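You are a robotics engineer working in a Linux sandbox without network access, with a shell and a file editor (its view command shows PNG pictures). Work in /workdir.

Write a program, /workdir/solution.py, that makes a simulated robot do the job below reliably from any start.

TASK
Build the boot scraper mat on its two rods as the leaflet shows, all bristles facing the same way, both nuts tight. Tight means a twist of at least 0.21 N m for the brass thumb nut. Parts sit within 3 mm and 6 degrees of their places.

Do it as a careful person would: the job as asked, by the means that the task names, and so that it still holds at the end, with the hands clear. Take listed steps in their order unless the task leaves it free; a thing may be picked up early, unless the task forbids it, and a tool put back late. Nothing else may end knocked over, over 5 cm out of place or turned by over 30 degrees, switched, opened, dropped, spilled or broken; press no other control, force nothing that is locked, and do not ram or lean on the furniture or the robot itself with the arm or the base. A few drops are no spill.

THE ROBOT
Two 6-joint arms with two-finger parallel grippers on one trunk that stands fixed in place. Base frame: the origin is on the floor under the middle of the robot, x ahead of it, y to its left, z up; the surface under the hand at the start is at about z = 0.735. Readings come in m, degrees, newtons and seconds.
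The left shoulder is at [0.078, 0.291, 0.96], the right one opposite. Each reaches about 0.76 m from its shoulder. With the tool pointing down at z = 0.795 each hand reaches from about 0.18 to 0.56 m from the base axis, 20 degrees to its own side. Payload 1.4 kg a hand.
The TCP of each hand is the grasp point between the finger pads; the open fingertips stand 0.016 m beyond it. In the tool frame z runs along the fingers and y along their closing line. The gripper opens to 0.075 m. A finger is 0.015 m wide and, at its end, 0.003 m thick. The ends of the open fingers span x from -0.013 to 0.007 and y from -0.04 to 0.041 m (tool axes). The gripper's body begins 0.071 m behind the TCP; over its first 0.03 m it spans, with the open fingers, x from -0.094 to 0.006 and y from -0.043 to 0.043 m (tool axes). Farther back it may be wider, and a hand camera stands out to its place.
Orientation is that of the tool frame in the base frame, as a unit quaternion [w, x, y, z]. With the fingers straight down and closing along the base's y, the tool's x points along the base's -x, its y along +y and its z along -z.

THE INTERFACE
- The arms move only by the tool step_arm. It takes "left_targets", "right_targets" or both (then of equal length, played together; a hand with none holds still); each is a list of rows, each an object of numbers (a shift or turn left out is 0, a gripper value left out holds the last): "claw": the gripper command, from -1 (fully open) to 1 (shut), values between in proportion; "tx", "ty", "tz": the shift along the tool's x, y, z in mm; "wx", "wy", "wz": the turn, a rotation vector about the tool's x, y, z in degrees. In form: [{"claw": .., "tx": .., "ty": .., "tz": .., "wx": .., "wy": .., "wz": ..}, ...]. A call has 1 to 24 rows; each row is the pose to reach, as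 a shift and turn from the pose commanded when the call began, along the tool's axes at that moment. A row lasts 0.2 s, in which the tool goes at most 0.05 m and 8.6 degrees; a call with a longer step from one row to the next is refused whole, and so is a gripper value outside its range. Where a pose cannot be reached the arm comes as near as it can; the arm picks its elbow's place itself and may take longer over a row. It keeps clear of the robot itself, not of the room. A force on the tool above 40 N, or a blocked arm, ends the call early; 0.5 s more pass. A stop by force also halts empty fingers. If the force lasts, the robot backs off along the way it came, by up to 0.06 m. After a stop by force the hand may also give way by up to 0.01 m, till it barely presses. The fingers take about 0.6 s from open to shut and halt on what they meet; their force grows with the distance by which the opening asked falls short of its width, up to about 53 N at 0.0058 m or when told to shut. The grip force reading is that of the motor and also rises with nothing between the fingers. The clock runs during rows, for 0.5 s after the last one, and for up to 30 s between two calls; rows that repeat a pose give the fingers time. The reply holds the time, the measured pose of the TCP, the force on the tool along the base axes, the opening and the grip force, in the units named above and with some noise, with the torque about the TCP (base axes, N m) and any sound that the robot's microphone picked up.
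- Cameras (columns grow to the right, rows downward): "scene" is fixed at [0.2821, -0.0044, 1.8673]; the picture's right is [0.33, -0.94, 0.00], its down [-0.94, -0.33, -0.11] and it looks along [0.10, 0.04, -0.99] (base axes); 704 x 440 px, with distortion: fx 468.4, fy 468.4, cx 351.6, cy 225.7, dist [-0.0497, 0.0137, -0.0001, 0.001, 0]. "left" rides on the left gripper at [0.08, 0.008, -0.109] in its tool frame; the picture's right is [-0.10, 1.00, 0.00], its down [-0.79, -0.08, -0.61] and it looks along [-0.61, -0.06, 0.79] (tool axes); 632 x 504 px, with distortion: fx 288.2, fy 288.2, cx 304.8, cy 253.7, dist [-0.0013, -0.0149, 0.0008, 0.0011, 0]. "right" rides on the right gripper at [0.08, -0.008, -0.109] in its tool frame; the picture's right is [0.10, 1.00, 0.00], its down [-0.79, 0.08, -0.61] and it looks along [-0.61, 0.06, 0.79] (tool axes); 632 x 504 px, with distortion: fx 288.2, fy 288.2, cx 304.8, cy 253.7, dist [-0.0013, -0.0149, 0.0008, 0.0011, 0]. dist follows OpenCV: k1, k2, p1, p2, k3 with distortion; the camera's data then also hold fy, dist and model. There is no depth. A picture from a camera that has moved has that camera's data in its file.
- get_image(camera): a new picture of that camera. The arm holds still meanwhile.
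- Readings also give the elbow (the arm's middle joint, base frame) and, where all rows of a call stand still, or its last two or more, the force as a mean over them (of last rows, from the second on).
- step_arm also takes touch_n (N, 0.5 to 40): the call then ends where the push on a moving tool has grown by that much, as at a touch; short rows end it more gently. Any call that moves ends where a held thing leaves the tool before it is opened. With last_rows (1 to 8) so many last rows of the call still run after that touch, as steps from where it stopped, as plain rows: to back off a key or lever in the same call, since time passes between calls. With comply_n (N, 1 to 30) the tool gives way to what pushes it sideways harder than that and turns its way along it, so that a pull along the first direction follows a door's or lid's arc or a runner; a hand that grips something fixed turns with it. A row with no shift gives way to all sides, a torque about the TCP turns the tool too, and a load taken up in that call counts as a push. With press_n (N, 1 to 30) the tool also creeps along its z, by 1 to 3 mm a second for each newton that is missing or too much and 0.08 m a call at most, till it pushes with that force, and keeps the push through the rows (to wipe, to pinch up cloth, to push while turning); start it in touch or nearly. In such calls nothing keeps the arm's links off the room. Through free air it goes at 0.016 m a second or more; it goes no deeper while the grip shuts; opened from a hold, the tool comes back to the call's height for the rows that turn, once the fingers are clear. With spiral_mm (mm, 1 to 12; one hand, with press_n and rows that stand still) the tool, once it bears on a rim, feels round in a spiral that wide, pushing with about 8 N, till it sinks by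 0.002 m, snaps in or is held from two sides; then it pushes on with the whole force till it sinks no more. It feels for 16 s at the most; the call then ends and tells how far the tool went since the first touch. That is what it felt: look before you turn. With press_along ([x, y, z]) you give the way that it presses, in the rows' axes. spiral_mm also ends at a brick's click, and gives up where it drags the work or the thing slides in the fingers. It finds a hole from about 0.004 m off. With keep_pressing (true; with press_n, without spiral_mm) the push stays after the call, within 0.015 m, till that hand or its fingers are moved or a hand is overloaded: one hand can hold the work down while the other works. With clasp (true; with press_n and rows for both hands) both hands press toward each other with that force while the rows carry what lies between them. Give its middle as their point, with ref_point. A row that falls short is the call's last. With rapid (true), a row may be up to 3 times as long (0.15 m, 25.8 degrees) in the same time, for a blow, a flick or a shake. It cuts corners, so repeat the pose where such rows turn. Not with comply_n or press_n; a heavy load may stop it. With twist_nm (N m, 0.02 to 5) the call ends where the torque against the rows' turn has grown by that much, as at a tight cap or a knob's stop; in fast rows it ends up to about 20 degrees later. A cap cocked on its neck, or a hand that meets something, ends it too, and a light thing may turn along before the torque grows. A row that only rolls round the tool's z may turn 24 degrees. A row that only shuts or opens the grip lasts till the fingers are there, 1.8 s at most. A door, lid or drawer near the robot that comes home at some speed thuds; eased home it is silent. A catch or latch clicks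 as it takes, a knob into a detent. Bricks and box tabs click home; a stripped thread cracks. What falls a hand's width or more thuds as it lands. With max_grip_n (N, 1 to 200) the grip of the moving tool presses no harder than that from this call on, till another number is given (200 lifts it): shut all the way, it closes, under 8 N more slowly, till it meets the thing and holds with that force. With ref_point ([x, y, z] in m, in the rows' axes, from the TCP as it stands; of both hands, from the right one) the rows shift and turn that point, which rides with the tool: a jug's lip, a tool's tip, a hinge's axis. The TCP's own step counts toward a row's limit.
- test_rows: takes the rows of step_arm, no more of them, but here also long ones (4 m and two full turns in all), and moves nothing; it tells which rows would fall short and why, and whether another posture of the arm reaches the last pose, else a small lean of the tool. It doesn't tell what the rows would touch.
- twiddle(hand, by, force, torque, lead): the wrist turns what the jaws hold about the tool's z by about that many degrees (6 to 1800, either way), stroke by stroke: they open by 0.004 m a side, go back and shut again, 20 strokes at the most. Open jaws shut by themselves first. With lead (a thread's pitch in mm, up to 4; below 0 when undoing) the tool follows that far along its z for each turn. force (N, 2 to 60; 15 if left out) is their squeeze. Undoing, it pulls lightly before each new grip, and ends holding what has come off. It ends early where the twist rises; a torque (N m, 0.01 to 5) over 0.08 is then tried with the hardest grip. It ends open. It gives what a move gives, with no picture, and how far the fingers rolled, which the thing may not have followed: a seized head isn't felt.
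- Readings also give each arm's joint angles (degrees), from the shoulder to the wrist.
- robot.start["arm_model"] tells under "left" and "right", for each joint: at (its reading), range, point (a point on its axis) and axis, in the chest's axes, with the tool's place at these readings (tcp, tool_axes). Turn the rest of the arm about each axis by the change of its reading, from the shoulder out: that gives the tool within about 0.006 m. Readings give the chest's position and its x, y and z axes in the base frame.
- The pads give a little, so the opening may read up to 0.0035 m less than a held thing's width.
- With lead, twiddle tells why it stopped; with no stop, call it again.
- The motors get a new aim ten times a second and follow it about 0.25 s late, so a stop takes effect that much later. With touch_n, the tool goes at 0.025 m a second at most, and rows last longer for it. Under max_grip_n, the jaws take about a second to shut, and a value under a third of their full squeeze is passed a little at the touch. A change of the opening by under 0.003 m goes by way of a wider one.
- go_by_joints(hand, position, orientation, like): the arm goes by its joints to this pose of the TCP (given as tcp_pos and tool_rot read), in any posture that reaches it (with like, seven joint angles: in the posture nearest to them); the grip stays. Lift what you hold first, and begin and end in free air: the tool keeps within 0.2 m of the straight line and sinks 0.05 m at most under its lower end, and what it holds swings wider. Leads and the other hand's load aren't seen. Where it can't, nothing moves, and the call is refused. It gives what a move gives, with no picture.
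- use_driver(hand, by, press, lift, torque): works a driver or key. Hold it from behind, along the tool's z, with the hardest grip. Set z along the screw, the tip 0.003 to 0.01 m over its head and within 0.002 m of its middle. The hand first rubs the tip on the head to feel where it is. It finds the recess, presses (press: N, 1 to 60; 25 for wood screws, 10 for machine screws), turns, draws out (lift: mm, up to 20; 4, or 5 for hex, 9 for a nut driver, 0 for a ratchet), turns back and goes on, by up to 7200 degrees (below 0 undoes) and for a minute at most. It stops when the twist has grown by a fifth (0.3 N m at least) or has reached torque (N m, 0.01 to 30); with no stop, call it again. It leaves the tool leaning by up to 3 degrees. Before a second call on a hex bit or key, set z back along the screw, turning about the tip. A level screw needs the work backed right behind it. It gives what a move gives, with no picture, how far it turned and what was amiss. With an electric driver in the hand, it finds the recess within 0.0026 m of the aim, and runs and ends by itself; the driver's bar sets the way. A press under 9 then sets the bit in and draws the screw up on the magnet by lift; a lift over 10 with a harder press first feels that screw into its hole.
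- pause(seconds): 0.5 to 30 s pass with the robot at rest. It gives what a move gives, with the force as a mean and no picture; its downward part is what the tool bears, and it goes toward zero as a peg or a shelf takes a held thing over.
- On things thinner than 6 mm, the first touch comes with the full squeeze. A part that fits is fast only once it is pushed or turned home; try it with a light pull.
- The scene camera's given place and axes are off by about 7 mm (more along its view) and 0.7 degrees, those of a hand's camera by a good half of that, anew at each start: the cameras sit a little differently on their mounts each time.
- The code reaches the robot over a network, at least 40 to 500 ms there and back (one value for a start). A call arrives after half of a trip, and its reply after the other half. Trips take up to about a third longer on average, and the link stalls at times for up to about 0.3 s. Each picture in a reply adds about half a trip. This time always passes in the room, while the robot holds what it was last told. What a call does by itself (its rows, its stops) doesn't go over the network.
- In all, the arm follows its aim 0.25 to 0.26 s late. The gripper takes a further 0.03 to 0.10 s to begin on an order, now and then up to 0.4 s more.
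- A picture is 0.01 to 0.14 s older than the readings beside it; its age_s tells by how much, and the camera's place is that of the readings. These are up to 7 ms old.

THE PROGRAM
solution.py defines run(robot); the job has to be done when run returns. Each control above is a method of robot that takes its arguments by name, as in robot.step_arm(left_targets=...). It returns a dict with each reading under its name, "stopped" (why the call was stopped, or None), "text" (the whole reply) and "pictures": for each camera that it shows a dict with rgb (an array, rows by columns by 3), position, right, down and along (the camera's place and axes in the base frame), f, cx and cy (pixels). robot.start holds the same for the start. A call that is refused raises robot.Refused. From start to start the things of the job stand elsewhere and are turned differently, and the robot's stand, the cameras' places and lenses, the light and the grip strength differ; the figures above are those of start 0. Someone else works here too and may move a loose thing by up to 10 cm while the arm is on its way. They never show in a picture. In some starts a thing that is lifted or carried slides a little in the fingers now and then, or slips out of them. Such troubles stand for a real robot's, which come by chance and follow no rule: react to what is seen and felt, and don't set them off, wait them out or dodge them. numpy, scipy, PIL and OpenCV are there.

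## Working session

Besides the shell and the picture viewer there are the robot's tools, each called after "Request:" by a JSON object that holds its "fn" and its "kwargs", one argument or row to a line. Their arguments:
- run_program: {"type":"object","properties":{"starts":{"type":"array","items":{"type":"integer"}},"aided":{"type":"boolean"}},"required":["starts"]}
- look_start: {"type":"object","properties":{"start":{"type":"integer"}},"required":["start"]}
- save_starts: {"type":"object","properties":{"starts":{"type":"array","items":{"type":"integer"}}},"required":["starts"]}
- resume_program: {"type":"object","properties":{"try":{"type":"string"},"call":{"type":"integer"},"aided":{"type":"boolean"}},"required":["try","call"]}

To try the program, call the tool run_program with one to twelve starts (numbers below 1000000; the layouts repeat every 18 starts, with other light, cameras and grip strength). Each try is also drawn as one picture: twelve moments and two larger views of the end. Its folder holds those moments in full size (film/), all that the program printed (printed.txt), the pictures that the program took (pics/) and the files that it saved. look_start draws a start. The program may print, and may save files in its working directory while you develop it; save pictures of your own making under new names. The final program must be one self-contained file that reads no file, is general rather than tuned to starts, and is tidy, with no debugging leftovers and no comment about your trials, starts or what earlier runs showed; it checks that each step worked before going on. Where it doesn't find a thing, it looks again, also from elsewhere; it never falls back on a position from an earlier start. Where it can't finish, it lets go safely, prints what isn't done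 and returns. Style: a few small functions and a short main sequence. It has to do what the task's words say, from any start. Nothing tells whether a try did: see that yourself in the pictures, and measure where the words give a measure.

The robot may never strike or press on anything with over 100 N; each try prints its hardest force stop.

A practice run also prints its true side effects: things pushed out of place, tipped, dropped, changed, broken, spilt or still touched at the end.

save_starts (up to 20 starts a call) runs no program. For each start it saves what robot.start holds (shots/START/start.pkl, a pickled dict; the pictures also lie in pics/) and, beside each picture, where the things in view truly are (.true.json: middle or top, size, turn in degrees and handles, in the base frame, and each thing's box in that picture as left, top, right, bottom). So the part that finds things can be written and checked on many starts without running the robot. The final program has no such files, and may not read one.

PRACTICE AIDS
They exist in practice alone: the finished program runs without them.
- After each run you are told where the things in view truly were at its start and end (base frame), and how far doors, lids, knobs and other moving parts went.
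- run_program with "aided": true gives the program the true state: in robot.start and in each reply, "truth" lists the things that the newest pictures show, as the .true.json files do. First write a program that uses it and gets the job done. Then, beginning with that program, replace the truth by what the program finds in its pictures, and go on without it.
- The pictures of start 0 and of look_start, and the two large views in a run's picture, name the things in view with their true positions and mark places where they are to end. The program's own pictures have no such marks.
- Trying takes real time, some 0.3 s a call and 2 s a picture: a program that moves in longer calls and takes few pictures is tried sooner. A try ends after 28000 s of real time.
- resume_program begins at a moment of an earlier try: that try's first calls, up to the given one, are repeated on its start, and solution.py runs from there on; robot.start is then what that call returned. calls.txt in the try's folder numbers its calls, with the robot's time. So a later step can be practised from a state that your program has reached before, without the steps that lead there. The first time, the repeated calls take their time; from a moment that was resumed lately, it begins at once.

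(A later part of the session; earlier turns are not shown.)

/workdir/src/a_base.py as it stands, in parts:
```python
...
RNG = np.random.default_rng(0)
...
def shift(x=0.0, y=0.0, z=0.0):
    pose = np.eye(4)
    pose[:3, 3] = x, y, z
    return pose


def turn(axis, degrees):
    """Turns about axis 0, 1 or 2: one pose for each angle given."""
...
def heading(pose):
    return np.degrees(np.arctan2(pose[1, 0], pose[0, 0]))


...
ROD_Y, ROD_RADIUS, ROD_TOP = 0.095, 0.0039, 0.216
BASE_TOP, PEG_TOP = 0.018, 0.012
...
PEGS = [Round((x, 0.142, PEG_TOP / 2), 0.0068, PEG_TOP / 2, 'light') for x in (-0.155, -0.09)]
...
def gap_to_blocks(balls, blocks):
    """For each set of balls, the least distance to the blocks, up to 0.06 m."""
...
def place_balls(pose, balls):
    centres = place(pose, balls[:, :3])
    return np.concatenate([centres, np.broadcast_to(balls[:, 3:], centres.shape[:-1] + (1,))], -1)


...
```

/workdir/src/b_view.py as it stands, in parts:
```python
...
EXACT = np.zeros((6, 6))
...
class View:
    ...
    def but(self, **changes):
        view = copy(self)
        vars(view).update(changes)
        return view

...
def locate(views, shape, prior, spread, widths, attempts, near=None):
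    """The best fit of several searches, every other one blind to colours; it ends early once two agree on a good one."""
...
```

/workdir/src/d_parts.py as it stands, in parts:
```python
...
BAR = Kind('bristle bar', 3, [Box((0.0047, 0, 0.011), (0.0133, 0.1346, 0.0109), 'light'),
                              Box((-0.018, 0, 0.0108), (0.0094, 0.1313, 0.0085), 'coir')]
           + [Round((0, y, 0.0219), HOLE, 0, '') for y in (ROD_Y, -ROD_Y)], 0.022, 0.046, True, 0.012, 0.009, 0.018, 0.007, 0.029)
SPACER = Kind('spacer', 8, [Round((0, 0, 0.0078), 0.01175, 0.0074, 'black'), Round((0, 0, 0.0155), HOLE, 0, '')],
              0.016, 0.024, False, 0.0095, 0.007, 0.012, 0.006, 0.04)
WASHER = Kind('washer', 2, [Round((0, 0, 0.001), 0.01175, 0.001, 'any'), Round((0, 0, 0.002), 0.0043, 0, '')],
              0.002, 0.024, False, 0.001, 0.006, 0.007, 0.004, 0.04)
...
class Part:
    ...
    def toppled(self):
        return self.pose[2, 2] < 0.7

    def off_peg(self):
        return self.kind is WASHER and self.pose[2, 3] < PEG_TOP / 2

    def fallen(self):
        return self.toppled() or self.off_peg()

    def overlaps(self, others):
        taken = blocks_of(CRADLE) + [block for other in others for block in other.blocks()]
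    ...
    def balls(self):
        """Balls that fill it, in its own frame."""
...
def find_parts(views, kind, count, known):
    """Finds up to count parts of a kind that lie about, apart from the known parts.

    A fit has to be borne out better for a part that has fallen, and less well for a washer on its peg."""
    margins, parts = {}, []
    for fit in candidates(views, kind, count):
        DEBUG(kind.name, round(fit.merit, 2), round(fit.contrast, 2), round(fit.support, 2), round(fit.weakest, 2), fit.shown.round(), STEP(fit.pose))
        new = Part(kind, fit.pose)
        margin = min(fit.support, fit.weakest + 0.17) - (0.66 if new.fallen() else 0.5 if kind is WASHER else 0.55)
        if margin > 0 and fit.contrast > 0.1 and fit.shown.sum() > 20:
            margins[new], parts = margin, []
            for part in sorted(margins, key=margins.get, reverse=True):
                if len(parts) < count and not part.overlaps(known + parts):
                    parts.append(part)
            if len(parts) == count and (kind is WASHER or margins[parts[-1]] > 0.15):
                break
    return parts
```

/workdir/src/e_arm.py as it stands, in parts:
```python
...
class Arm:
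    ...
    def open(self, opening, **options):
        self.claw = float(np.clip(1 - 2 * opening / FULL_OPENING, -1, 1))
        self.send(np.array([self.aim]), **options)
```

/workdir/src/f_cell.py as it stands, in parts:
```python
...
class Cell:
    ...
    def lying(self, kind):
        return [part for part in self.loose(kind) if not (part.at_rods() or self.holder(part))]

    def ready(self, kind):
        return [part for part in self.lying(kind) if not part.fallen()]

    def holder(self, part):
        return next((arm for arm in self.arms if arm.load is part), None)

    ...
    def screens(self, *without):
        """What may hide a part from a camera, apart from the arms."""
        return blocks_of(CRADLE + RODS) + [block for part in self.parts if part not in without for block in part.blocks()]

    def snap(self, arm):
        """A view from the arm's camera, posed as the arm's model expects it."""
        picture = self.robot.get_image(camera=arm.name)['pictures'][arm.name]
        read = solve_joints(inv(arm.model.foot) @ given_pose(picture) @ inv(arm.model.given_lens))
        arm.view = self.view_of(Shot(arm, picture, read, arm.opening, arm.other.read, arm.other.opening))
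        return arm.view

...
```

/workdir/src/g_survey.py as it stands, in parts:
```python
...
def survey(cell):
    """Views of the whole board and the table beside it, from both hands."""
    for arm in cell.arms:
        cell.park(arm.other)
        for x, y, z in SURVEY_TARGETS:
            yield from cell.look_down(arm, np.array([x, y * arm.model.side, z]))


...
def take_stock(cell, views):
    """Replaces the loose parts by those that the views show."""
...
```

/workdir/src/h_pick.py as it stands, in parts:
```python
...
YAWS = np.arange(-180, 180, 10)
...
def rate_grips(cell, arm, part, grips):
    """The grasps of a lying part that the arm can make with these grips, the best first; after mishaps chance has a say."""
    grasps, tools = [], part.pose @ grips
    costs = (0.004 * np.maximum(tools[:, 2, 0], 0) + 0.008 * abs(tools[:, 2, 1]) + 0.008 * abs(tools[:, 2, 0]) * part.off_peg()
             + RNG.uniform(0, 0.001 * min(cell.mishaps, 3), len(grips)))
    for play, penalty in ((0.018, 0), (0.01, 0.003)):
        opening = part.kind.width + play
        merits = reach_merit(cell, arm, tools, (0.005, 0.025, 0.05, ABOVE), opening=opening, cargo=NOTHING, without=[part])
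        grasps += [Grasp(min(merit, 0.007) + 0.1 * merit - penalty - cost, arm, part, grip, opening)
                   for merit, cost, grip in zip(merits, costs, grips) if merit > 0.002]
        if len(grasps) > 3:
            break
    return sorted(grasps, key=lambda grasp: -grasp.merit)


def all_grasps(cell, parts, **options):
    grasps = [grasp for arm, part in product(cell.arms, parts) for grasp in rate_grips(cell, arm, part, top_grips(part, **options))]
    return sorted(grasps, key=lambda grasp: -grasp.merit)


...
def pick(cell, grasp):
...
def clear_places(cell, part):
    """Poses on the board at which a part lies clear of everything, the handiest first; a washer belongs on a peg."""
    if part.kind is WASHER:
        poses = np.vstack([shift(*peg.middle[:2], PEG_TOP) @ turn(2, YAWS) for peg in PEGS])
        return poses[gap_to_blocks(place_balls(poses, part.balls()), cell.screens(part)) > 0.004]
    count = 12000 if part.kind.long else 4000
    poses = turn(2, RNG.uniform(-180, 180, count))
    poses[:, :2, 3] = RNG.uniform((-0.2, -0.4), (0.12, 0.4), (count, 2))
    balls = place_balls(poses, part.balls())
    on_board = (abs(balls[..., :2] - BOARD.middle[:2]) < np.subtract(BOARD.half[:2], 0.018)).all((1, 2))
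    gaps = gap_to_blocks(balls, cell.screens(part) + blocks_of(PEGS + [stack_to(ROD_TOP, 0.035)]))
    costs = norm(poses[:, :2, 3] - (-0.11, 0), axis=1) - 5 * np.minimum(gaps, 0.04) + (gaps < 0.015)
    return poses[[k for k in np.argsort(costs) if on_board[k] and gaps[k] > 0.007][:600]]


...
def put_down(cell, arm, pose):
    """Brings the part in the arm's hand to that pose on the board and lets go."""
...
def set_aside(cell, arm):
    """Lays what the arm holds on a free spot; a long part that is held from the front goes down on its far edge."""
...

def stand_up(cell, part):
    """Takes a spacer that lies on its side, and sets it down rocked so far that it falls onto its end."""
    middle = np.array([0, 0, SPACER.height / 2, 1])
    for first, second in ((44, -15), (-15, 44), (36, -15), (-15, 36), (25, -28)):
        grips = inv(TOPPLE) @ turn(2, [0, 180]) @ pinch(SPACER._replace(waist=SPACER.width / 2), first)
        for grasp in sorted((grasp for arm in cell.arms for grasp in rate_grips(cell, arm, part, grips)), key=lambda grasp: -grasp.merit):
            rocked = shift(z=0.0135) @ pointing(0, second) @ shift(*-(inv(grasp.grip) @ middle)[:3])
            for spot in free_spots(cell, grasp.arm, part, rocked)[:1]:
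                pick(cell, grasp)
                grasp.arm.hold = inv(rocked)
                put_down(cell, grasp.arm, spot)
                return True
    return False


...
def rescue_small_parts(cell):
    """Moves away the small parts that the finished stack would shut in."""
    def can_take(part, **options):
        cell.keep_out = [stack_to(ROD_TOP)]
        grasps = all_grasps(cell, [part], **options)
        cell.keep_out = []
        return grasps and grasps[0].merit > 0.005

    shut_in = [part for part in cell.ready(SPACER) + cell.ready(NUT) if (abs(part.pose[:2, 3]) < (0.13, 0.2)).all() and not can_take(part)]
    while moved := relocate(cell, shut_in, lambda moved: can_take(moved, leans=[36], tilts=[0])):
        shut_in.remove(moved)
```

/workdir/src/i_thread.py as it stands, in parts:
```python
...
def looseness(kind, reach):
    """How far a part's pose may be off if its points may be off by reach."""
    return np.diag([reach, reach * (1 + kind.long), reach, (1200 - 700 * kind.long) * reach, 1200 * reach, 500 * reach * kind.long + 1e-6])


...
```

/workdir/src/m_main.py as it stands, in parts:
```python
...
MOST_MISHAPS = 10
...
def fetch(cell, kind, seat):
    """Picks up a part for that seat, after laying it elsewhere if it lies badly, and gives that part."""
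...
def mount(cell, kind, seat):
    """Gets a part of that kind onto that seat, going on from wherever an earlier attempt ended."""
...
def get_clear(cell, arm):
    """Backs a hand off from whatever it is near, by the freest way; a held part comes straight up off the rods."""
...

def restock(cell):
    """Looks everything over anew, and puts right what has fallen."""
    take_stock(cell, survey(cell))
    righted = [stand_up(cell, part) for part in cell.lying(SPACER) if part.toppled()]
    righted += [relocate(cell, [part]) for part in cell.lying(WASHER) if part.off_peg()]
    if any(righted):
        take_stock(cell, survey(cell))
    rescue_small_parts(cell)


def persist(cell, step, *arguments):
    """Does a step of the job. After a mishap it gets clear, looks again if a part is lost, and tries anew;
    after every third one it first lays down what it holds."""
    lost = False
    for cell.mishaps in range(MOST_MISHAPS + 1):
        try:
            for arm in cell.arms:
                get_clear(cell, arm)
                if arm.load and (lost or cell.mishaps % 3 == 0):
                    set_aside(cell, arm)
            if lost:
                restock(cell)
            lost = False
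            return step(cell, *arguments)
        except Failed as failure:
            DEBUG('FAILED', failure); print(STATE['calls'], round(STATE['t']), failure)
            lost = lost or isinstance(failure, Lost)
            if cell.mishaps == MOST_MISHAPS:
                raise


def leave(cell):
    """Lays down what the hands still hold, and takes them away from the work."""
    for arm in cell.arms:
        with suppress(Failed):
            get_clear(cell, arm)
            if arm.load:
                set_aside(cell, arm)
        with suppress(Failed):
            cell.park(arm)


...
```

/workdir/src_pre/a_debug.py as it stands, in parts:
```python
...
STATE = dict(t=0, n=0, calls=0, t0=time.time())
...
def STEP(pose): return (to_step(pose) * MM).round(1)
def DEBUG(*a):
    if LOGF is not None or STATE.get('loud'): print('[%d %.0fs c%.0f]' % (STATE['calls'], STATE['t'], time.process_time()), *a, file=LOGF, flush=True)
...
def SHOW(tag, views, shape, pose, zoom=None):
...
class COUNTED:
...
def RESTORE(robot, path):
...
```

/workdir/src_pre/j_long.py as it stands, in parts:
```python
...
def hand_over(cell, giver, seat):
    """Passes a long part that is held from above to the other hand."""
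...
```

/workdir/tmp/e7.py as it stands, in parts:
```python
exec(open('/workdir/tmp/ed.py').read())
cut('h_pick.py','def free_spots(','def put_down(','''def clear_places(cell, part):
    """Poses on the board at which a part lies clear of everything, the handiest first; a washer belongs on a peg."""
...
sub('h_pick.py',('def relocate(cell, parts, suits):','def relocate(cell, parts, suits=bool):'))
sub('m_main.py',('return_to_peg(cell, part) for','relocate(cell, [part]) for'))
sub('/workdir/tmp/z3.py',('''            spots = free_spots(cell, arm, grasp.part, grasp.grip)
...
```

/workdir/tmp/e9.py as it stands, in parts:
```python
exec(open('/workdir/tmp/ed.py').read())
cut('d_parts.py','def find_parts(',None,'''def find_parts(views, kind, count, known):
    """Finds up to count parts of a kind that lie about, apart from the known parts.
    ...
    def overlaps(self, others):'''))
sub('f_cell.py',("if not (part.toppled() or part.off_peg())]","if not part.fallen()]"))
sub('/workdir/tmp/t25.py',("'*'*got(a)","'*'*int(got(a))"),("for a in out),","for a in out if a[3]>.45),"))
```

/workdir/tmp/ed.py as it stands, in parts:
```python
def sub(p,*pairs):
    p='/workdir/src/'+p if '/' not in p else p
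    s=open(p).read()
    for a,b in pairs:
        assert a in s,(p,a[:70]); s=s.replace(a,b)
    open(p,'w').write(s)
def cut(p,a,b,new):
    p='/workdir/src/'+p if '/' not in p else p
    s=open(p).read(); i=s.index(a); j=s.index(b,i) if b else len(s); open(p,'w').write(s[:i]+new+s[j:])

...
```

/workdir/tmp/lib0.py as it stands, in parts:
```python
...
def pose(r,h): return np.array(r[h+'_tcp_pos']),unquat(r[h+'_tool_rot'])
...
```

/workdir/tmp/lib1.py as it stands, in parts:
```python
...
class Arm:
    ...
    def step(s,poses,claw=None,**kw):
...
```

View /workdir/tmp/a.png

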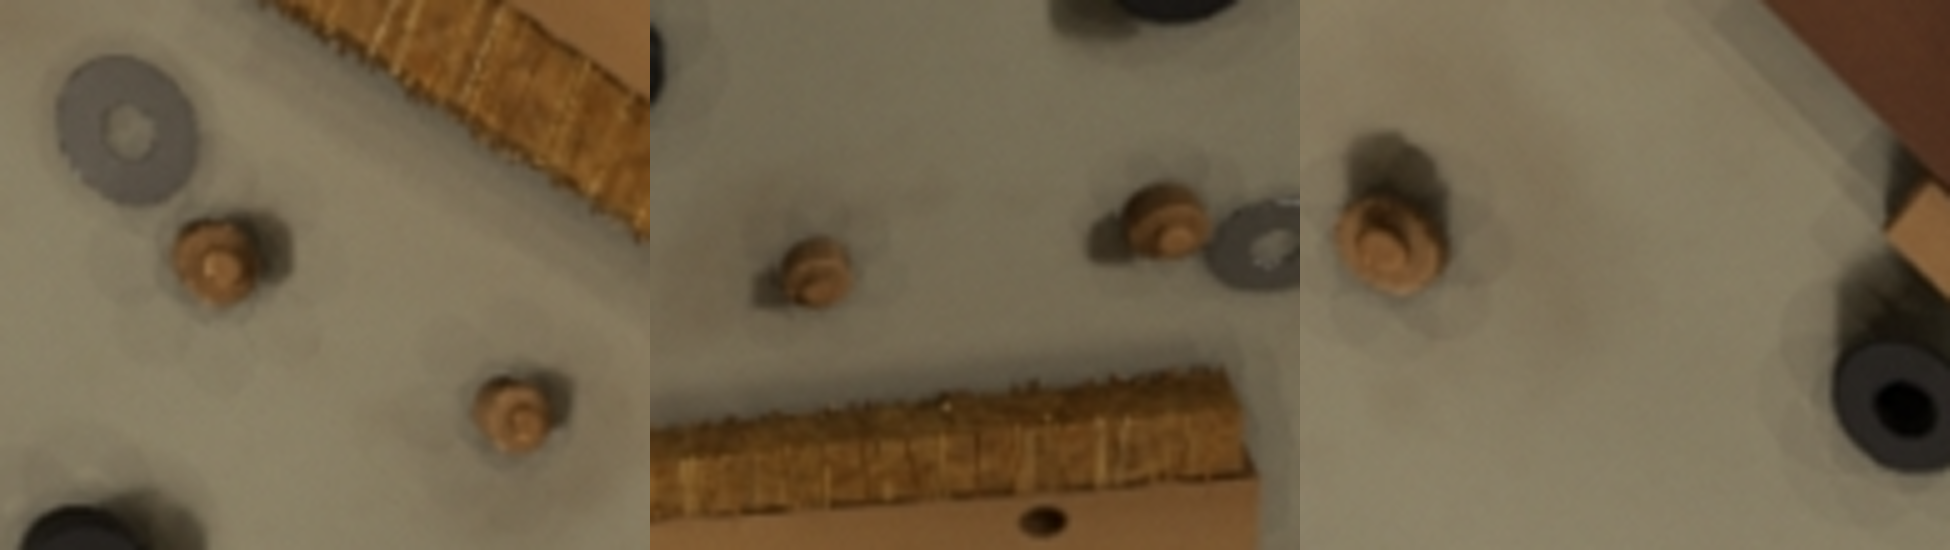

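```bash
cd /workdir && cat tmp/z4.py tmp/mk.sh tmp/ed.py; sed -n 1,30p runs/017_start37/debug.txt | cut -c1-200; tail -n 60 runs/017_start37/debug.txt | cut -c1-220
```

```text
def run(robot):
    cell = RESTORE(COUNTED(robot), '/workdir/runs/016_start37/state113.pkl' if robot.start['t'] > 262 else '/workdir/runs/016_start48/state108.pkl')
    for k in range(2):
        try: restock(cell)
        except Failed as f: print('restock', f)
        print([(p.kind.name, STEP(p.pose)) for p in cell.parts if p.fallen()], len(cell.parts))
        if not any(p.fallen() for p in cell.parts): break
    for kind in (BAR, SLAT):
        try:
            seat = shift(z=0.1)
            part = fetch(cell, kind, seat); arm = cell.holder(part)
            hand_over(cell, arm, seat); set_aside(cell, arm.other); print(STEP(part.pose))
        except Failed as f: print(f)
    leave(cell)
    print('end', STATE['calls'], round(STATE['t']), round(time.time() - STATE['t0']))
#!/bin/bash
cd /workdir; cat src/[a-y]*.py "$@" > solution.py && python3 -m py_compile solution.py && wc -l solution.py

def sub(p,*pairs):
    p='/workdir/src/'+p if '/' not in p else p
    s=open(p).read()
    for a,b in pairs:
        assert a in s,(p,a[:70]); s=s.replace(a,b)
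    open(p,'w').write(s)
def cut(p,a,b,new):
    p='/workdir/src/'+p if '/' not in p else p
    s=open(p).read(); i=s.index(a); j=s.index(b,i) if b else len(s); open(p,'w').write(s[:i]+new+s[j:])

def rep(p,a,b): sub(p,(a,b))
[114 277s c1]    send r 18  err [-0.4 -0.8  0.4] F [0.7, -0.2, 0.9] M [-0.04, 0.04, 0.05] w 0.0424 
[115 283s c1]    send l 24  err [0.9 2.6 1.7] F [0.0, 0.6, 0.5] M [0.02, -0.01, 0.0] w 0.0598 
[116 285s c1]    send l 3  err [-0.8  1.4 -0.2] F [0.7, -0.5, 0.1] M [-0.05, 0.03, -0.04] w 0.0598 
[117 285s c1] fix left 0.88 0.79 [392.] [-0.3 -0.9  0.7 -0.2  0.1  0.2] sd [0.1 0.1 0.3 0.  0.  0. ]
[118 289s c1]    send l 11  err [ 0.6 -2.5 -0.5] F [0.5, 0.2, 0.9] M [0.0, -0.01, -0.01] w 0.0598 
[119 289s c1] fix left 0.88 0.89 [28.] [-0.5 -0.8 -0.1  0.1 -0.  -0.3] sd [0.2 0.7 1.  0.1 0.1 0.1]
[120 293s c1]    send l 11  err [-3.  -0.3  0. ] F [0.1, 0.9, -0.4] M [0.04, 0.04, -0.04] w 0.0598 
[121 293s c2] fix left 0.84 0.7 [361.] [ 0.7  2.4 -0.5  0.1  0.   0.3] sd [0.1 0.3 0.4 0.1 0.  0. ]
[122 296s c2]    send l 8  err [-0.3  2.2 -0.6] F [-0.2, 1.0, -0.6] M [0.0, 0.03, -0.01] w 0.0598 
[123 296s c2] fix left 0.84 0.78 [235.] [-1.7 -1.5 -0.  -0.4  0.2  0.2] sd [0.2 0.3 0.5 0.1 0.1 0.1]
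[124 300s c2]    send l 13  err [ 0.2 -1.3  2.4] F [0.0, -0.2, -0.4] M [-0.02, -0.01, -0.01] w 0.0598 
[125 300s c2] fix left 0.93 0.76 [77.] [ 0.4  2.5 -0.7  0.3 -0.   0.1] sd [0.3 0.2 0.6 0.1 0.1 0.1]
[126 304s c2]    send l 9  err [ 1.3  0.1 -4.1] F [2.6, 0.6, 1.2] M [0.04, 0.02, 0.03] w 0.0598 
[127 304s c2] fix left 0.85 0.52 [117.] [-2.5  3.2 -3.7  0.4  0.3 -0.1] sd [0.3 0.4 0.5 0.1 0.1 0.1]
[128 310s c3]    send l 20  err [ 2.   0.3 -0.5] F [1.1, 0.2, -0.2] M [0.01, 0.0, -0.02] w 0.0598 
[129 315s c3]    send r 18  err [-0.6 -1.6  1.8] F [-1.6, -1.0, -0.5] M [-0.01, 0.0, 0.0] w 0.0424 
[130 315s c3] fix right 0.89 0.85 [397.] [-0.9  1.8 -0.6  0.1  0.1  0.1] sd [0.1 0.1 0.3 0.  0.  0. ]
[131 318s c3]    send r 8  err [ 3.2  0.2 -4.3] F [1.2, 0.1, 0.4] M [-0.04, -0.02, -0.02] w 0.0424 
[132 318s c3] fix right 0.87 0.73 [211.] [-1.5  2.4  0.8  0.2  0.1  0.2] sd [0.2 0.2 0.3 0.  0.1 0.1]
[133 324s c4]    send r 18  err [-0.3  1.1  4.7] F [0.3, 0.4, 0.1] M [0.04, 0.0, 0.03] w 0.0424 
[134 324s c4] fix right 0.79 0.74 [127.] [ 0.7 -2.4 -1.6 -0.3  0.  -0.1] sd [0.2 0.2 0.6 0.1 0.1 0.1]
[135 328s c4]    send r 9  err [ 3.4 -2.3 -5.9] F [1.8, -0.5, 1.0] M [-0.02, -0.02, 0.02] w 0.0424 
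[136 328s c4] fix right 0.89 0.81 [388.] [-1.1  1.2 -0.2  0.1  0.1  0.1] sd [0.1 0.2 0.3 0.  0.  0. ]
[137 332s c4]    send r 13  err [ 0.6  3.1 -0.2] F [1.0, 0.2, -0.2] M [0.0, 0.02, -0.05] w 0.0424 
[138 332s c5] fix right 0.65 0.4 [16.] [-3.   0.8 -0.4  0.1  0.4 -0. ] sd [0.8 0.6 1.3 0.1 0.1 0.1]
[139 336s c5]    send r 8  err [2.8 2.9 3.5] F [-2.1, 1.1, 0.0] M [0.02, 0.0, -0.01] w 0.0424 
[140 336s c5] fix right 0.3 0.02 [10.] [ 0.1 -0.9 -0.9 -0.1 -0.   0. ] sd [2.  0.7 1.2 0.1 0.2 0.2]
[140 336s c5]    show v001_140_fix.jpg
[140 336s c7] bristle bar 0.68 0.75 0.86 0.84 [109.  99. 100.  13.] [-45.6 441.6 -11.5   0.8   1.  -82. ]
[140 336s c8] bristle bar 0.72 0.69 0.92 0.89 [122.  61.  76.  34.] [-35.  291.    0.1   0.2  -0.1  90. ]
[324 888s c175] lying spacer 0.64 0.71 0.66 [66.] [ 0.9 -3.2 -0.5 -0.  -0.2  0. ]
[324 888s c175]    show v013_324_lying.jpg
[325 891s c175]    send l 6  err [ 1.2 -1.3  3.7] F [0.9, 0.6, 0.2] M [0.01, 0.02, 0.03] w 0.0419 
[325 891s c175]    settle [1.6 0.5 0. ] [-0.13 -0.15  0.06  0.45  0.05  0.05]
[325 891s c175] at grasp [ 1.8  0.8 -0.4 -0.2  0.2  0.3] dz -1.0
[326 892s c175]    send l 1 {'max_grip_n': 200} err [ 1.3 -0.9  3.5] F [-0.2, -0.4, 0.2] M [-0.01, 0.06, -0.01] w 0.0222 
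[326 892s c175] closed spacer 0.0222 51.1
[327 895s c175]    send l 9  err [-2.4  2.  -8.4] F [-0.1, 0.1, -1.4] M [0.0, -0.02, 0.01] w 0.0222 
[328 900s c175]    send l 24  err [-0.9  0.1  0.4] F [-0.9, 0.3, 0.0] M [0.01, 0.0, 0.04] w 0.0222 
[329 902s c175]    send l 3  err [-1.9  0.6  0.8] F [-1.4, 0.6, -0.4] M [0.05, -0.03, 0.04] w 0.0222 
[330 904s c175]    send l 7  err [ 2.  -0.8  4. ] F [-0.6, 0.1, 0.7] M [0.04, 0.02, 0.02] w 0.0222 
[330 904s c175]    settle [0.  0.9 0.5] [ 0.01 -0.26  0.22 -0.1   0.22 -0.24]
[331 906s c175]    send l 6  err [ 2.3 -0.4  6.8] F [0.4, 0.8, 0.9] M [-0.01, 0.02, 0.0] w 0.0222 
[331 906s c175] put down [-161.6    3.6    0.    -0.    -0.  -142.9] [ 0.8 -0.9  0.3  0.   0.2 -0.2]
[332 908s c175]    send l 1 {'max_grip_n': 200} err [ 3.5 -1.1  6.6] F [-0.3, 0.6, 1.2] M [0.01, -0.03, -0.02] w 0.0422 
[333 910s c175]    send l 9  err [-2.1  2.5 -6.2] F [-0.3, 0.4, -0.8] M [-0.03, -0.05, 0.02] w 0.0422 
[333 910s c175] pick left bristle bar 7.8 [-35.3 291.    0.1   0.   -0.1  90.1] tool z [ 0.26  0.   -0.97] 0.064
[334 912s c175]    send l 1  err [-2.5  1.9 -5. ] F [0.8, 0.4, -0.7] M [0.02, -0.01, 0.02] w 0.0642 
[335 918s c176]    send l 24  err [-2.2 -0.4  2.5] F [-1.2, 0.3, -0.4] M [0.01, -0.01, -0.01] w 0.0642 
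[336 921s c176]    send l 7  err [-1.5  1.1  4.2] F [0.1, -0.8, 0.1] M [-0.03, -0.03, 0.02] w 0.0642 
[337 923s c176]    send l 6  err [3.5 1.6 6.8] F [1.2, 0.1, 0.3] M [0.0, 0.02, -0.01] w 0.0642 
[337 923s c176]    settle [0.9 0.8 1.9] [ 0.01 -0.27  0.   -0.04  0.21  0.1 ]
[338 923s c176] lying bristle bar 0.66 0.74 0.68 [60.8] [-1.4 -0.  -0.7  0.1 -0.1 -0.3]
[338 923s c176]    show v014_338_lying.jpg
[339 926s c176]    send l 6  err [3.  3.5 5.8] F [0.4, -0.7, 0.5] M [0.04, 0.01, -0.01] w 0.0642 
[339 926s c176]    settle [0.2 0.7 0.8] [ 0.07 -0.35  0.46 -0.4   0.08  0.02]
[339 926s c176] at grasp [ 0.3  0.7  0.1 -0.1 -0.3 -0. ] dz -0.2
[340 928s c176]    send l 1 {'max_grip_n': 200} err [2.9 3.3 5.8] F [0.6, 0.4, 0.3] M [0.02, 0.26, -0.02] w 0.0448 
[340 928s c176] closed bristle bar 0.0448 50.8
[341 930s c176]    send l 8  err [ -4.7   1.4 -12.3] F [-0.1, 0.3, -2.3] M [-0.01, -0.08, -0.02] w 0.0448 
[341 930s c176] meeting left [ -5.  -56.4  20.1 119.2 119.1 -16.2] 0 [ -8.8   1.9  11.  -64.3  76.6 -76.6] 24 [ 25.6 224.1  97.5 -21.3  10.7  36.2]
[342 934s c176]    send l 12  err [-0.6  3.5 -2.2] F [-1.5, 0.6, -0.3] M [-0.03, -0.02, -0.01] w 0.0448 
[343 935s c176]    send r 1  err [ 2.6  0.5 -0.8] F [-0.4, -0.6, 0.1] M [-0.02, -0.01, 0.04] w 0.0553 
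[344 941s c177]    send r 24  err [-1.6 -3.3 -0.7] F [0.3, -0.2, 0.0] M [-0.01, 0.06, 0.01] w 0.0553 
[345 944s c177]    send r 12  err [ 1.6 -1.6  4.1] F [0.2, -1.5, 0.3] M [-0.01, 0.02, -0.01] w 0.0553 
[345 944s c177]    settle [0.4 0.2 4.4] [-0.04 -0.69  0.04  0.83 -0.02  0.43]
[346 944s c177] fix left 0.77 0.69 [267.] [-0.3 -0.9 -1.3 -0.  -0.1 -0.3] sd [0.1 0.5 0.2 0.1 0.  0. ]
[347 944s c178] fix right 0.94 0.87 [66.] [-1.7  2.8 -0.3  0.4  0.   0.2] sd [0.4 0.1 0.6 0.1 0.1 0.1]
[347 944s c178] held bristle bar 0.49 [0.76 0.69] 0.71 [57. 51.] [-1.1  0.8  1.6  0.1  0.2  0.3] sd [0.5 0.7 0.4 0.1 0.8 0.1] tilt [ 3.6 22.2]
[347 944s c178]    show v015_347_held.jpg
[348 950s c178]    send r 12  err [-1.4 -0.3  8.3] F [-0.4, -0.9, 1.2] M [0.04, -0.01, 0.01] w 0.0553 
[348 950s c178] at side [ 1.7 -5.  -1.   0.6  0.2  0.6]
[349 952s c178]    send r 1 {'max_grip_n': 200} err [-0.9 -0.5  5.4] F [-1.2, -1.1, 1.3] M [0.0, 0.06, -0.1] w 0.0214 
[349 952s c178] closed bristle bar 0.0214 51.1
[350 953s c178]    send l 1 {'max_grip_n': 200} err [0.1 3.  0.3] F [-1.2, 1.0, -0.2] M [0.01, 0.0, 0.02] w 0.0712 
[351 955s c178]    send l 7  err [-1.3  0.2 -7.1] F [-0.2, -0.5, 0.7] M [0.0, 0.01, 0.02] w 0.0712 
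[351 955s c179] pick right slat 7.8 [ -23.6 -400.    -0.9   -0.1   -0.    79.8] tool z [ 0.26 -0.05 -0.97] 0.05399999999999999
[352 957s c179]    send r 1  err [-1.3 -1.2 -4.7] F [-1.1, -1.4, 1.6] M [-0.01, 0.01, 0.0] w 0.0533 
[353 962s c179]    send l 17  err [2.  0.5 2. ] F [1.5, 0.2, 1.5] M [-0.01, -0.02, 0.02] w 0.0712 
[354 966s c180]    send r 12  err [ -0.1  -3.2 -11.3] F [0.3, 0.0, -0.8] M [0.04, 0.0, -0.01] w 0.0533 
[355 968s c180]    send r 5  err [ 0.1 -1.5  6.1] F [-1.2, -3.4, 0.9] M [-0.01, 0.04, 0.02] w 0.0533 
[355 968s c180]    settle [0.2 1.3 7.4] [ 0.14 -0.89  0.82 -0.49 -0.43  0.03]
[356 969s c180]    send r 1  err [-0.5  0.7  8. ] F [-0.6, -1.1, 0.6] M [0.0, -0.01, 0.04] w 0.0533 
[356 969s c180]    settle [0.6 0.6 3.9] [-0.12 -0.62  0.61 -0.26  0.29 -0.05]
[357 971s c180]    send r 6  err [ 2.2  4.5 23.3] F [-1.3, -3.3, 2.5] M [-0.13, 0.24, 0.12] w 0.0536 
[357 971s c180] put down [-21.3 284.8  11.6 -30.8  31.6  84.5] [-5.5 -1.7 17.4 -0.4 -1.7 -0.2]
[358 972s c180]    send r 1 {'max_grip_n': 200} err [ 1.8  2.9 10.9] F [0.5, -0.2, 0.3] M [-0.03, 0.01, 0.0] w 0.0304 
[359 975s c180]    send r 7  err [ -1.1  -2.2 -12.7] F [0.4, 1.0, -1.4] M [-0.02, -0.01, -0.02] w 0.0304 
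[360 981s c180]    send r 24  err [ 5.4  2.2 -1.3] F [2.1, 0.5, 1.0] M [0.01, -0.01, 0.01] w 0.0304 
[361 984s c180]    send r 14  err [ 1.9 -2.1  0.6] F [0.3, 0.3, 0.2] M [-0.01, -0.03, 0.0] w 0.0304 
```

```bash
cd /workdir && cp -r src src_pre2 && cat > tmp/e1.py <<'EOF'
exec(open('/workdir/tmp/ed.py').read())
sub('d_parts.py',
('''    def fallen(self):
        return self.toppled() or self.off_peg()

''',''),
('''(0.66 if new.fallen() else''','''(0.66 if new.toppled() or new.off_peg() else'''))
sub('f_cell.py',('if not part.fallen()]','if not part.toppled()]'))
sub('h_pick.py',
('''    costs = (0.004 * np.maximum(tools[:, 2, 0], 0) + 0.008 * abs(tools[:, 2, 1]) + 0.008 * abs(tools[:, 2, 0]) * part.off_peg()
             + RNG.uniform(0, 0.001 * min(cell.mishaps, 3), len(grips)))
''','''    costs = 0.004 * np.maximum(tools[:, 2, 0], 0) + 0.008 * abs(tools[:, 2, 1]) + RNG.uniform(0, 0.001 * min(cell.mishaps, 3), len(grips))
'''),
('''the handiest first; a washer belongs on a peg."""
    if part.kind is WASHER:
        poses = np.vstack([shift(*peg.middle[:2], PEG_TOP) @ turn(2, YAWS) for peg in PEGS])
        return poses[gap_to_blocks(place_balls(poses, part.balls()), cell.screens(part)) > 0.004]
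''','''the handiest first; the fingers reach below a washer."""
'''),
('''    poses = turn(2, RNG.uniform(-180, 180, count))
    poses[:, :2, 3]''','''    poses = shift(z=max(part.kind.bite - part.kind.waist, 0)) @ turn(2, RNG.uniform(-180, 180, count))
    poses[:, :2, 3]'''),
('''def stand_up(cell, part):''','''def empty_hands(cell):
    for arm in cell.arms:
        if arm.load:
            set_aside(cell, arm)


def stand_up(cell, part):'''),
('''    shut_in = [part''','''    empty_hands(cell)
    shut_in = [part'''))
cut('m_main.py','def restock(cell):','def leave(cell):','''def restock(cell):
    """Looks everything over anew, and stands up the spacers that have fallen over."""
    empty_hands(cell)
    take_stock(cell, survey(cell))
    if sum(stand_up(cell, part) for part in cell.lying(SPACER) if part.toppled()):
        take_stock(cell, survey(cell))
    rescue_small_parts(cell)


def persist(cell, step, *arguments):
    """Does a step of the job. After a mishap it gets clear, looks again if a part is lost, and tries anew;
    after every third one it first lays down what it holds."""
    lost = False
    for cell.mishaps in range(MOST_MISHAPS + 1):
        try:
            for arm in cell.arms:
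                get_clear(cell, arm)
            if cell.mishaps % 3 == 0:
                empty_hands(cell)
            if lost:
                restock(cell)
            lost = False
            return step(cell, *arguments)
        except Failed as failure:
            DEBUG('FAILED', failure); print(STATE['calls'], round(STATE['t']), failure)
            lost = lost or isinstance(failure, Lost)
            if cell.mishaps == MOST_MISHAPS:
                raise


''')
EOF
python3 tmp/e1.py && cat > tmp/z4.py <<'EOF'

def run(robot):
    cell = RESTORE(COUNTED(robot), '/workdir/runs/016_start37/state113.pkl')
    take_stock(cell, survey(cell))
    part = cell.lying(WASHER)[0]
    try:
        for lean in (42, 30):
            grasp = all_grasps(cell, [part], leans=[lean])[0]; arm = grasp.arm
            pick(cell, grasp)
            view = cell.snap(arm).but(spread=EXACT)
            fit = locate([view], WASHER.shape, part.pose, looseness(WASHER, 0.003), (3, 2), 5)
            print(lean, arm.opening, round(fit.support, 2), STEP(inv(part.pose) @ fit.pose)); SHOW('inhand', [view], WASHER.shape, fit.pose, 0.04)
            put_down(cell, arm, shift(*part.pose[:2, 3]) @ turn(2, heading(part.pose)))
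        grasp = all_grasps(cell, [part], leans=[36])[0]
        pick(cell, grasp)
        mount(cell, WASHER, shift(0, ROD_Y, 0.018)); print('washer mounted')
    except Failed as f: print(f)
    try:
        empty_hands(cell)
        seat = shift(z=0.1)
        part = fetch(cell, BAR, seat); arm = cell.holder(part)
        hand_over(cell, arm, seat)
        for k in range(4):
            try: empty_hands(cell)
            except Failed as f: print(f)
        print(STEP(part.pose))
    except Failed as f: print(f)
    leave(cell)
    print('end', STATE['calls'], round(STATE['t']), round(time.time() - STATE['t0']))
EOF
tmp/mk.sh tmp/z4.py; grep -n "fallen" src/*.py
```

```text
2055 solution.py
src/d_parts.py:119:    A fit has to be borne out better for a part that has fallen, and less well for a washer on its peg."""
src/m_main.py:98:    """Looks everything over anew, and stands up the spacers that have fallen over."""
```

Request:
{"fn": "resume_program", "kwargs": {
  "try": "016_start37",
  "call": 113
}}

```text
start 37: the program ran to its end; ended at 472 s after 74 calls; force stops 0; side effects: none; picture: runs/018_start37/film.png
truly, at the start (base frame, m): coir bristle bar middle [0.441, 0.224, 0.758], turned 0.0 degrees; black spacer middle [0.428, -0.082, 0.755], turned 124.0 degrees; black spacer middle [0.278, 0.037, 0.755], turned -57.0 degrees; dark wooden slat middle [0.442, -0.195, 0.756], turned 0.0 degrees; black spacer middle [0.372, -0.136, 0.755], turned 101.0 degrees; black spacer middle [0.423, 0.09, 0.755], turned -126.0 degrees; coir bristle bar middle [0.441, 0.301, 0.758], turned 0.0 degrees; black spacer middle [0.539, 0.088, 0.755], turned 30.0 degrees; black spacer middle [0.31, 0.117, 0.755], turned -25.0 degrees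; dark wooden slat middle [0.442, -0.265, 0.756], turned 0.0 degrees; black spacer middle [0.333, -0.03, 0.755], turned -18.0 degrees; black spacer middle [0.423, -0.029, 0.755], turned -57.0 degrees; coir bristle bar middle [0.43, 0.461, 0.746], turned -172.0 degrees; dark wooden slat middle [0.454, -0.383, 0.756], turned 170.0 degrees; wide washer middle [0.321, 0.157, 0.76], turned 90.0 degrees; wide washer middle [0.386, 0.157, 0.76], turned 90.0 degrees
truly, at the end (base frame, m): coir bristle bar middle [0.422, 0.232, 0.758], turned -4.0 degrees; black spacer middle [0.428, -0.082, 0.755], turned 124.0 degrees; black spacer middle [0.278, 0.037, 0.755], turned -57.0 degrees; dark wooden slat middle [0.442, -0.195, 0.756], turned 0.0 degrees; coir bristle bar middle [0.441, 0.301, 0.758], turned 0.0 degrees; black spacer middle [0.415, -0.317, 0.758], turned 17.0 degrees; dark wooden slat middle [0.446, -0.265, 0.756], turned 0.0 degrees; black spacer middle [0.423, -0.029, 0.755], turned -57.0 degrees; coir bristle bar middle [0.43, 0.461, 0.746], turned -172.0 degrees; dark wooden slat middle [0.454, -0.383, 0.756], turned 170.0 degrees; wide washer middle [0.355, 0.038, 0.748], turned 175.0 degrees; brass thumb nut middle [0.275, -0.1, 0.755], turned 90.0 degrees; brass thumb nut middle [0.538, 0.019, 0.755], turned 25.0 degrees
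a washer was not grasped
there is no room for the bristle bar on the board
[-47.7 228.    0.    0.    0.   86.9]
end 187 472 295
```

```bash
cd /workdir && awk '/^\[(14[0-9]|15[0-2]|1[78][0-9]) /' runs/018_start37/debug.txt | grep -v "washer 0\.\|spacer 0\.\|slat 0\.\|nut 0\.\|bar 0\." | cut -c1-220; ls runs/018_start37; grep "lying" runs/018_start37/debug.txt
```

```text
[140 340s c5]    send r 11  err [1.3 1.6 2.3] F [-2.0, 0.8, -0.4] M [0.02, -0.01, 0.02] w 0.0424 
[141 340s c6] fix right 0.63 0.62 [22.] [-3.8 -0.8 -2.1 -0.1  0.4  0.2] sd [0.8 0.8 0.8 0.1 0.1 0.1]
[141 340s c34] stock [('bristle bar', 3), ('slat', 3), ('spacer', 8), ('nut', 2), ('washer', 1)]
[141 340s c34] pick right washer 6.0 [-114.4   28.5   -0.2   -0.     0.    -0. ] tool z [ 0.51  0.43 -0.74] 0.041999999999999996
[142 370s c34]    send r 1  err [1.7 0.6 2.4] F [-0.5, 0.1, -0.1] M [0.04, 0.01, 0.03] w 0.0424 
[143 377s c34]    send r 24  err [ 0.4 -5.4 -7.6] F [-0.1, -0.1, 0.1] M [-0.03, -0.01, -0.03] w 0.0424 
[144 378s c34]    send r 1  err [ 1.6 -4.3 -3.5] F [2.0, 0.2, -0.2] M [0.0, -0.02, 0.01] w 0.0424 
[145 380s c34]    send r 6  err [1.2 1.1 5.2] F [0.1, -1.0, 1.1] M [-0.02, 0.02, 0.01] w 0.0424 
[145 380s c34]    settle [1.2 1.  0.6] [ 0.16 -0.28  0.18  0.29 -0.3  -0.01]
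[146 380s c34]    show v001_146_lying.jpg
[147 383s c34]    send r 6  err [ 0.  -3.8  5. ] F [-0.8, -2.0, 1.7] M [-0.02, 0.03, 0.01] w 0.0424 
[147 383s c34]    settle [0.7 0.  4.4] [ 0.04 -0.84 -0.04  0.98  0.06  0.14]
[148 384s c34]    send r 1  err [1.6 2.8 8.3] F [-0.5, -0.4, 2.1] M [0.04, 0.04, -0.02] w 0.0424 
[148 384s c34]    settle [1.9 0.2 4.2] [-0.17 -0.63  0.11 -0.01  0.02 -0.11]
[149 385s c34]    send r 1  err [ 1.  -0.8  6. ] F [-0.3, -1.4, 1.6] M [0.0, 0.0, 0.05] w 0.0424 
[149 385s c34]    settle [1.  1.8 4.2] [ 0.   -0.57  0.07 -0.16  0.13 -0.06]
[150 386s c34]    send r 1  err [1.4 1.7 7.2] F [-0.2, -0.9, 1.6] M [0.0, 0.0, 0.01] w 0.0424 
[150 386s c34]    settle [2.3 1.3 4.1] [-0.09 -0.46 -0.1  -0.06 -0.14  0.02]
[151 387s c34]    send r 1  err [ 7.3  5.5 12.1] F [-0.3, -0.3, 2.4] M [0.0, 0.04, -0.03] w 0.0424 
[151 387s c34]    settle [1.4 2.4 4.1] [ 0.06 -0.44 -0.17  0.01 -0.05  0.05]
[152 388s c34]    send r 1  err [ 4.6  6.9 11.4] F [-0.9, -1.3, 3.2] M [0.02, 0.04, 0.01] w 0.0424 
[152 388s c34]    settle [1.8 2.3 3.7] [ 0.01 -0.35  0.03 -0.52 -0.02 -0.01]
[170 430s c36] fix left 0.82 0.81 [206.] [ 0.8 -0.5 -0.4  0.   0.1  0. ] sd [0.3 0.5 0.3 0.1 0.1 0.1]
[171 430s c37] fix right 0.65 0.47 [40.] [-1.3  4.4  0.5  0.4  0.1  0.3] sd [0.4 0.4 0.7 0.1 0.1 0.1]
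[171 430s c37]    show v003_171_held.jpg
[172 435s c37]    send r 10  err [ 0.4 -1.2  6.8] F [-0.1, -0.8, 0.8] M [0.02, -0.03, -0.01] w 0.0554 
[172 435s c37] at side [ 1.4 -3.9 -1.1  0.4  0.1  0.2]
[173 436s c37]    send r 1 {'max_grip_n': 200} err [ 0.3 -1.2  5.5] F [-1.1, 0.4, 0.5] M [0.0, -0.05, -0.03] w 0.0217 
[174 438s c37]    send l 1 {'max_grip_n': 200} err [-0.5  0.3 -5.8] F [1.0, -0.1, -0.5] M [0.06, 0.01, 0.01] w 0.071 
[175 440s c37]    send l 7  err [-2.6 -0.3 -7.7] F [0.0, 0.2, -0.1] M [0.05, -0.02, 0.03] w 0.071 
[176 444s c38]    send l 12  err [ 4.2 -0.8  1.9] F [0.7, 0.7, 0.8] M [0.02, 0.02, 0.02] w 0.071 
[177 447s c38]    send r 8  err [ -9.   -6.3 -29. ] F [0.4, 0.9, -2.0] M [0.0, -0.01, 0.02] w 0.0217 
[178 449s c38]    send r 6  err [ -6.3  -7.4 -10.9] F [-1.4, -1.6, 0.1] M [-0.03, 0.01, -0.02] w 0.0217 
[178 449s c38]    settle [ 4.8  6.9 13.8] [-0.06  0.02  0.46  1.98  0.29  0.15]
[179 450s c38]    send r 3  err [ -5.3  -6.6 -13.1] F [0.3, -0.2, 0.8] M [-0.04, 0.03, 0.03] w 0.0217 
[179 450s c38]    settle [2.8 2.2 5.1] [ 0.16 -0.02  0.05  1.06 -0.19  0.11]
[180 452s c38]    send r 1  err [ -5.   -5.9 -10.6] F [-0.5, -1.2, 0.5] M [-0.01, 0.02, 0.01] w 0.0217 
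[180 452s c38]    settle [1.4 3.1 5.1] [-0.1  -0.02  0.07  1.03  0.19 -0.08]
[181 453s c38]    send r 1  err [-3.6 -5.9 -9.4] F [0.0, 0.5, 0.0] M [-0.06, -0.01, 0.0] w 0.0217 
[181 453s c38]    settle [1.  1.  1.4] [ 0.1  -0.03  0.13  0.04 -0.19  0.34]
[182 455s c38]    send r 6  err [-3.3 -1.7 -0.5] F [-2.1, -1.3, 1.3] M [-0.02, 0.18, 0.03] w 0.0217 
[182 455s c38] put down [-49.  225.1  11.6 -30.1  32.   82.6] [ 0.6 -1.1  3.9  0.1 -0.6  0.3]
[183 456s c38]    send r 1 {'max_grip_n': 200} err [-2.4 -0.3  1.1] F [-0.2, -0.6, 0.8] M [0.01, 0.01, 0.01] w 0.0295 
[184 458s c38]    send r 7  err [-16.9  12.6 -10.2] F [4.0, 7.1, -0.5] M [-0.39, 0.3, 0.78] w 0.0295 
[185 461s c38]    send r 10  err [-13.6  13.7   4.6] F [1.4, 4.6, -0.2] M [-0.32, 0.0, 0.18] w 0.0295 
[186 468s c39]    send r 24  err [4. 0. 0.] F [1.3, -0.1, 0.8] M [-0.01, 0.0, 0.03] w 0.0295 
[187 472s c39]    send r 14  err [3.5 0.7 0.4] F [-0.5, 0.5, 0.2] M [0.01, -0.03, 0.01] w 0.0295 
calls.txt
debug.txt
film
film.png
pics
printed.txt
sends.pkl
solution.py
v001_146_lying.jpg
v002_161_lying.jpg
v003_171_held.jpg
w141_stock.pkl
w146_lying.pkl
w161_lying.pkl
w171_held.pkl
[146 380s c34] lying washer 0.91 0.88 0.82 [48.] [-1.4  3.6  1.5 -0.1  0.2  0. ]
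[146 380s c34]    show v001_146_lying.jpg
[161 404s c35] lying bristle bar 0.71 0.86 0.84 [60.8] [-1.7  0.2 -0.8  0.1 -0.  -0.2]
[161 404s c35]    show v002_161_lying.jpg
```

```bash
cd /workdir && awk '/^\[(15[2-9]) /' runs/018_start37/debug.txt | cut -c1-220; ls runs/018_start37/film; cp runs/018_start37/film.png tmp/a.png
```

```text
[152 388s c34]    send r 1  err [ 4.6  6.9 11.4] F [-0.9, -1.3, 3.2] M [0.02, 0.04, 0.01] w 0.0424 
[152 388s c34]    settle [1.8 2.3 3.7] [ 0.01 -0.35  0.03 -0.52 -0.02 -0.01]
[153 390s c34]    send r 1  err [4.1 3.7 9.9] F [-0.2, -1.3, 1.6] M [0.0, 0.01, 0.02] w 0.0424 
[153 390s c34]    settle [2.5 1.9 4.1] [-0.1  -0.41  0.   -0.46  0.01  0.01]
[154 391s c34]    send r 1  err [ 5.3  4.4 11.1] F [0.3, -0.6, 2.0] M [0.01, 0.05, -0.01] w 0.0424 
[154 391s c34]    settle [1.9 2.4 4.2] [ 0.02 -0.42 -0.01 -0.42 -0.07  0.09]
[154 391s c34] at grasp [-2.3  0.6  1.8 -0.1 -0.8  0.2] dz 0.2
[155 392s c34]    send r 1 {'max_grip_n': 200} err [ 4.9  6.  10.8] F [-0.6, -1.4, 3.6] M [0.03, 0.03, 0.03] w 0.0 
[155 392s c34] closed washer 0.0 39.3
[156 394s c34]    send r 1 {'max_grip_n': 200} err [ 8.2  3.1 11.3] F [0.3, -0.6, 1.8] M [-0.01, 0.05, -0.03] w 0.0417 
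[157 396s c35]    send r 9  err [-1.  -3.9 -7.9] F [-0.1, 0.4, -0.8] M [0.02, 0.01, 0.0] w 0.0421 
[157 396s c35] pick left bristle bar 7.8 [-35.2 213.7   0.1  -0.1   0.3  90. ] tool z [ 0.26 -0.   -0.97] 0.064
[158 398s c35]    send l 1  err [ 0.7  0.1 -0.2] F [0.0, 0.2, -0.4] M [0.01, 0.01, -0.04] w 0.0637 
[159 402s c35]    send l 15  err [-2.   2.3  1.3] F [-1.2, 1.1, -0.1] M [-0.04, -0.01, 0.01] w 0.0637 
00_271s.png
01_289s.png
02_304s.png
03_304s.png
04_326s.png
05_370s.png
06_391s.png
07_417s.png
08_440s.png
09_440s.png
10_468s.png
11_472s.png
```

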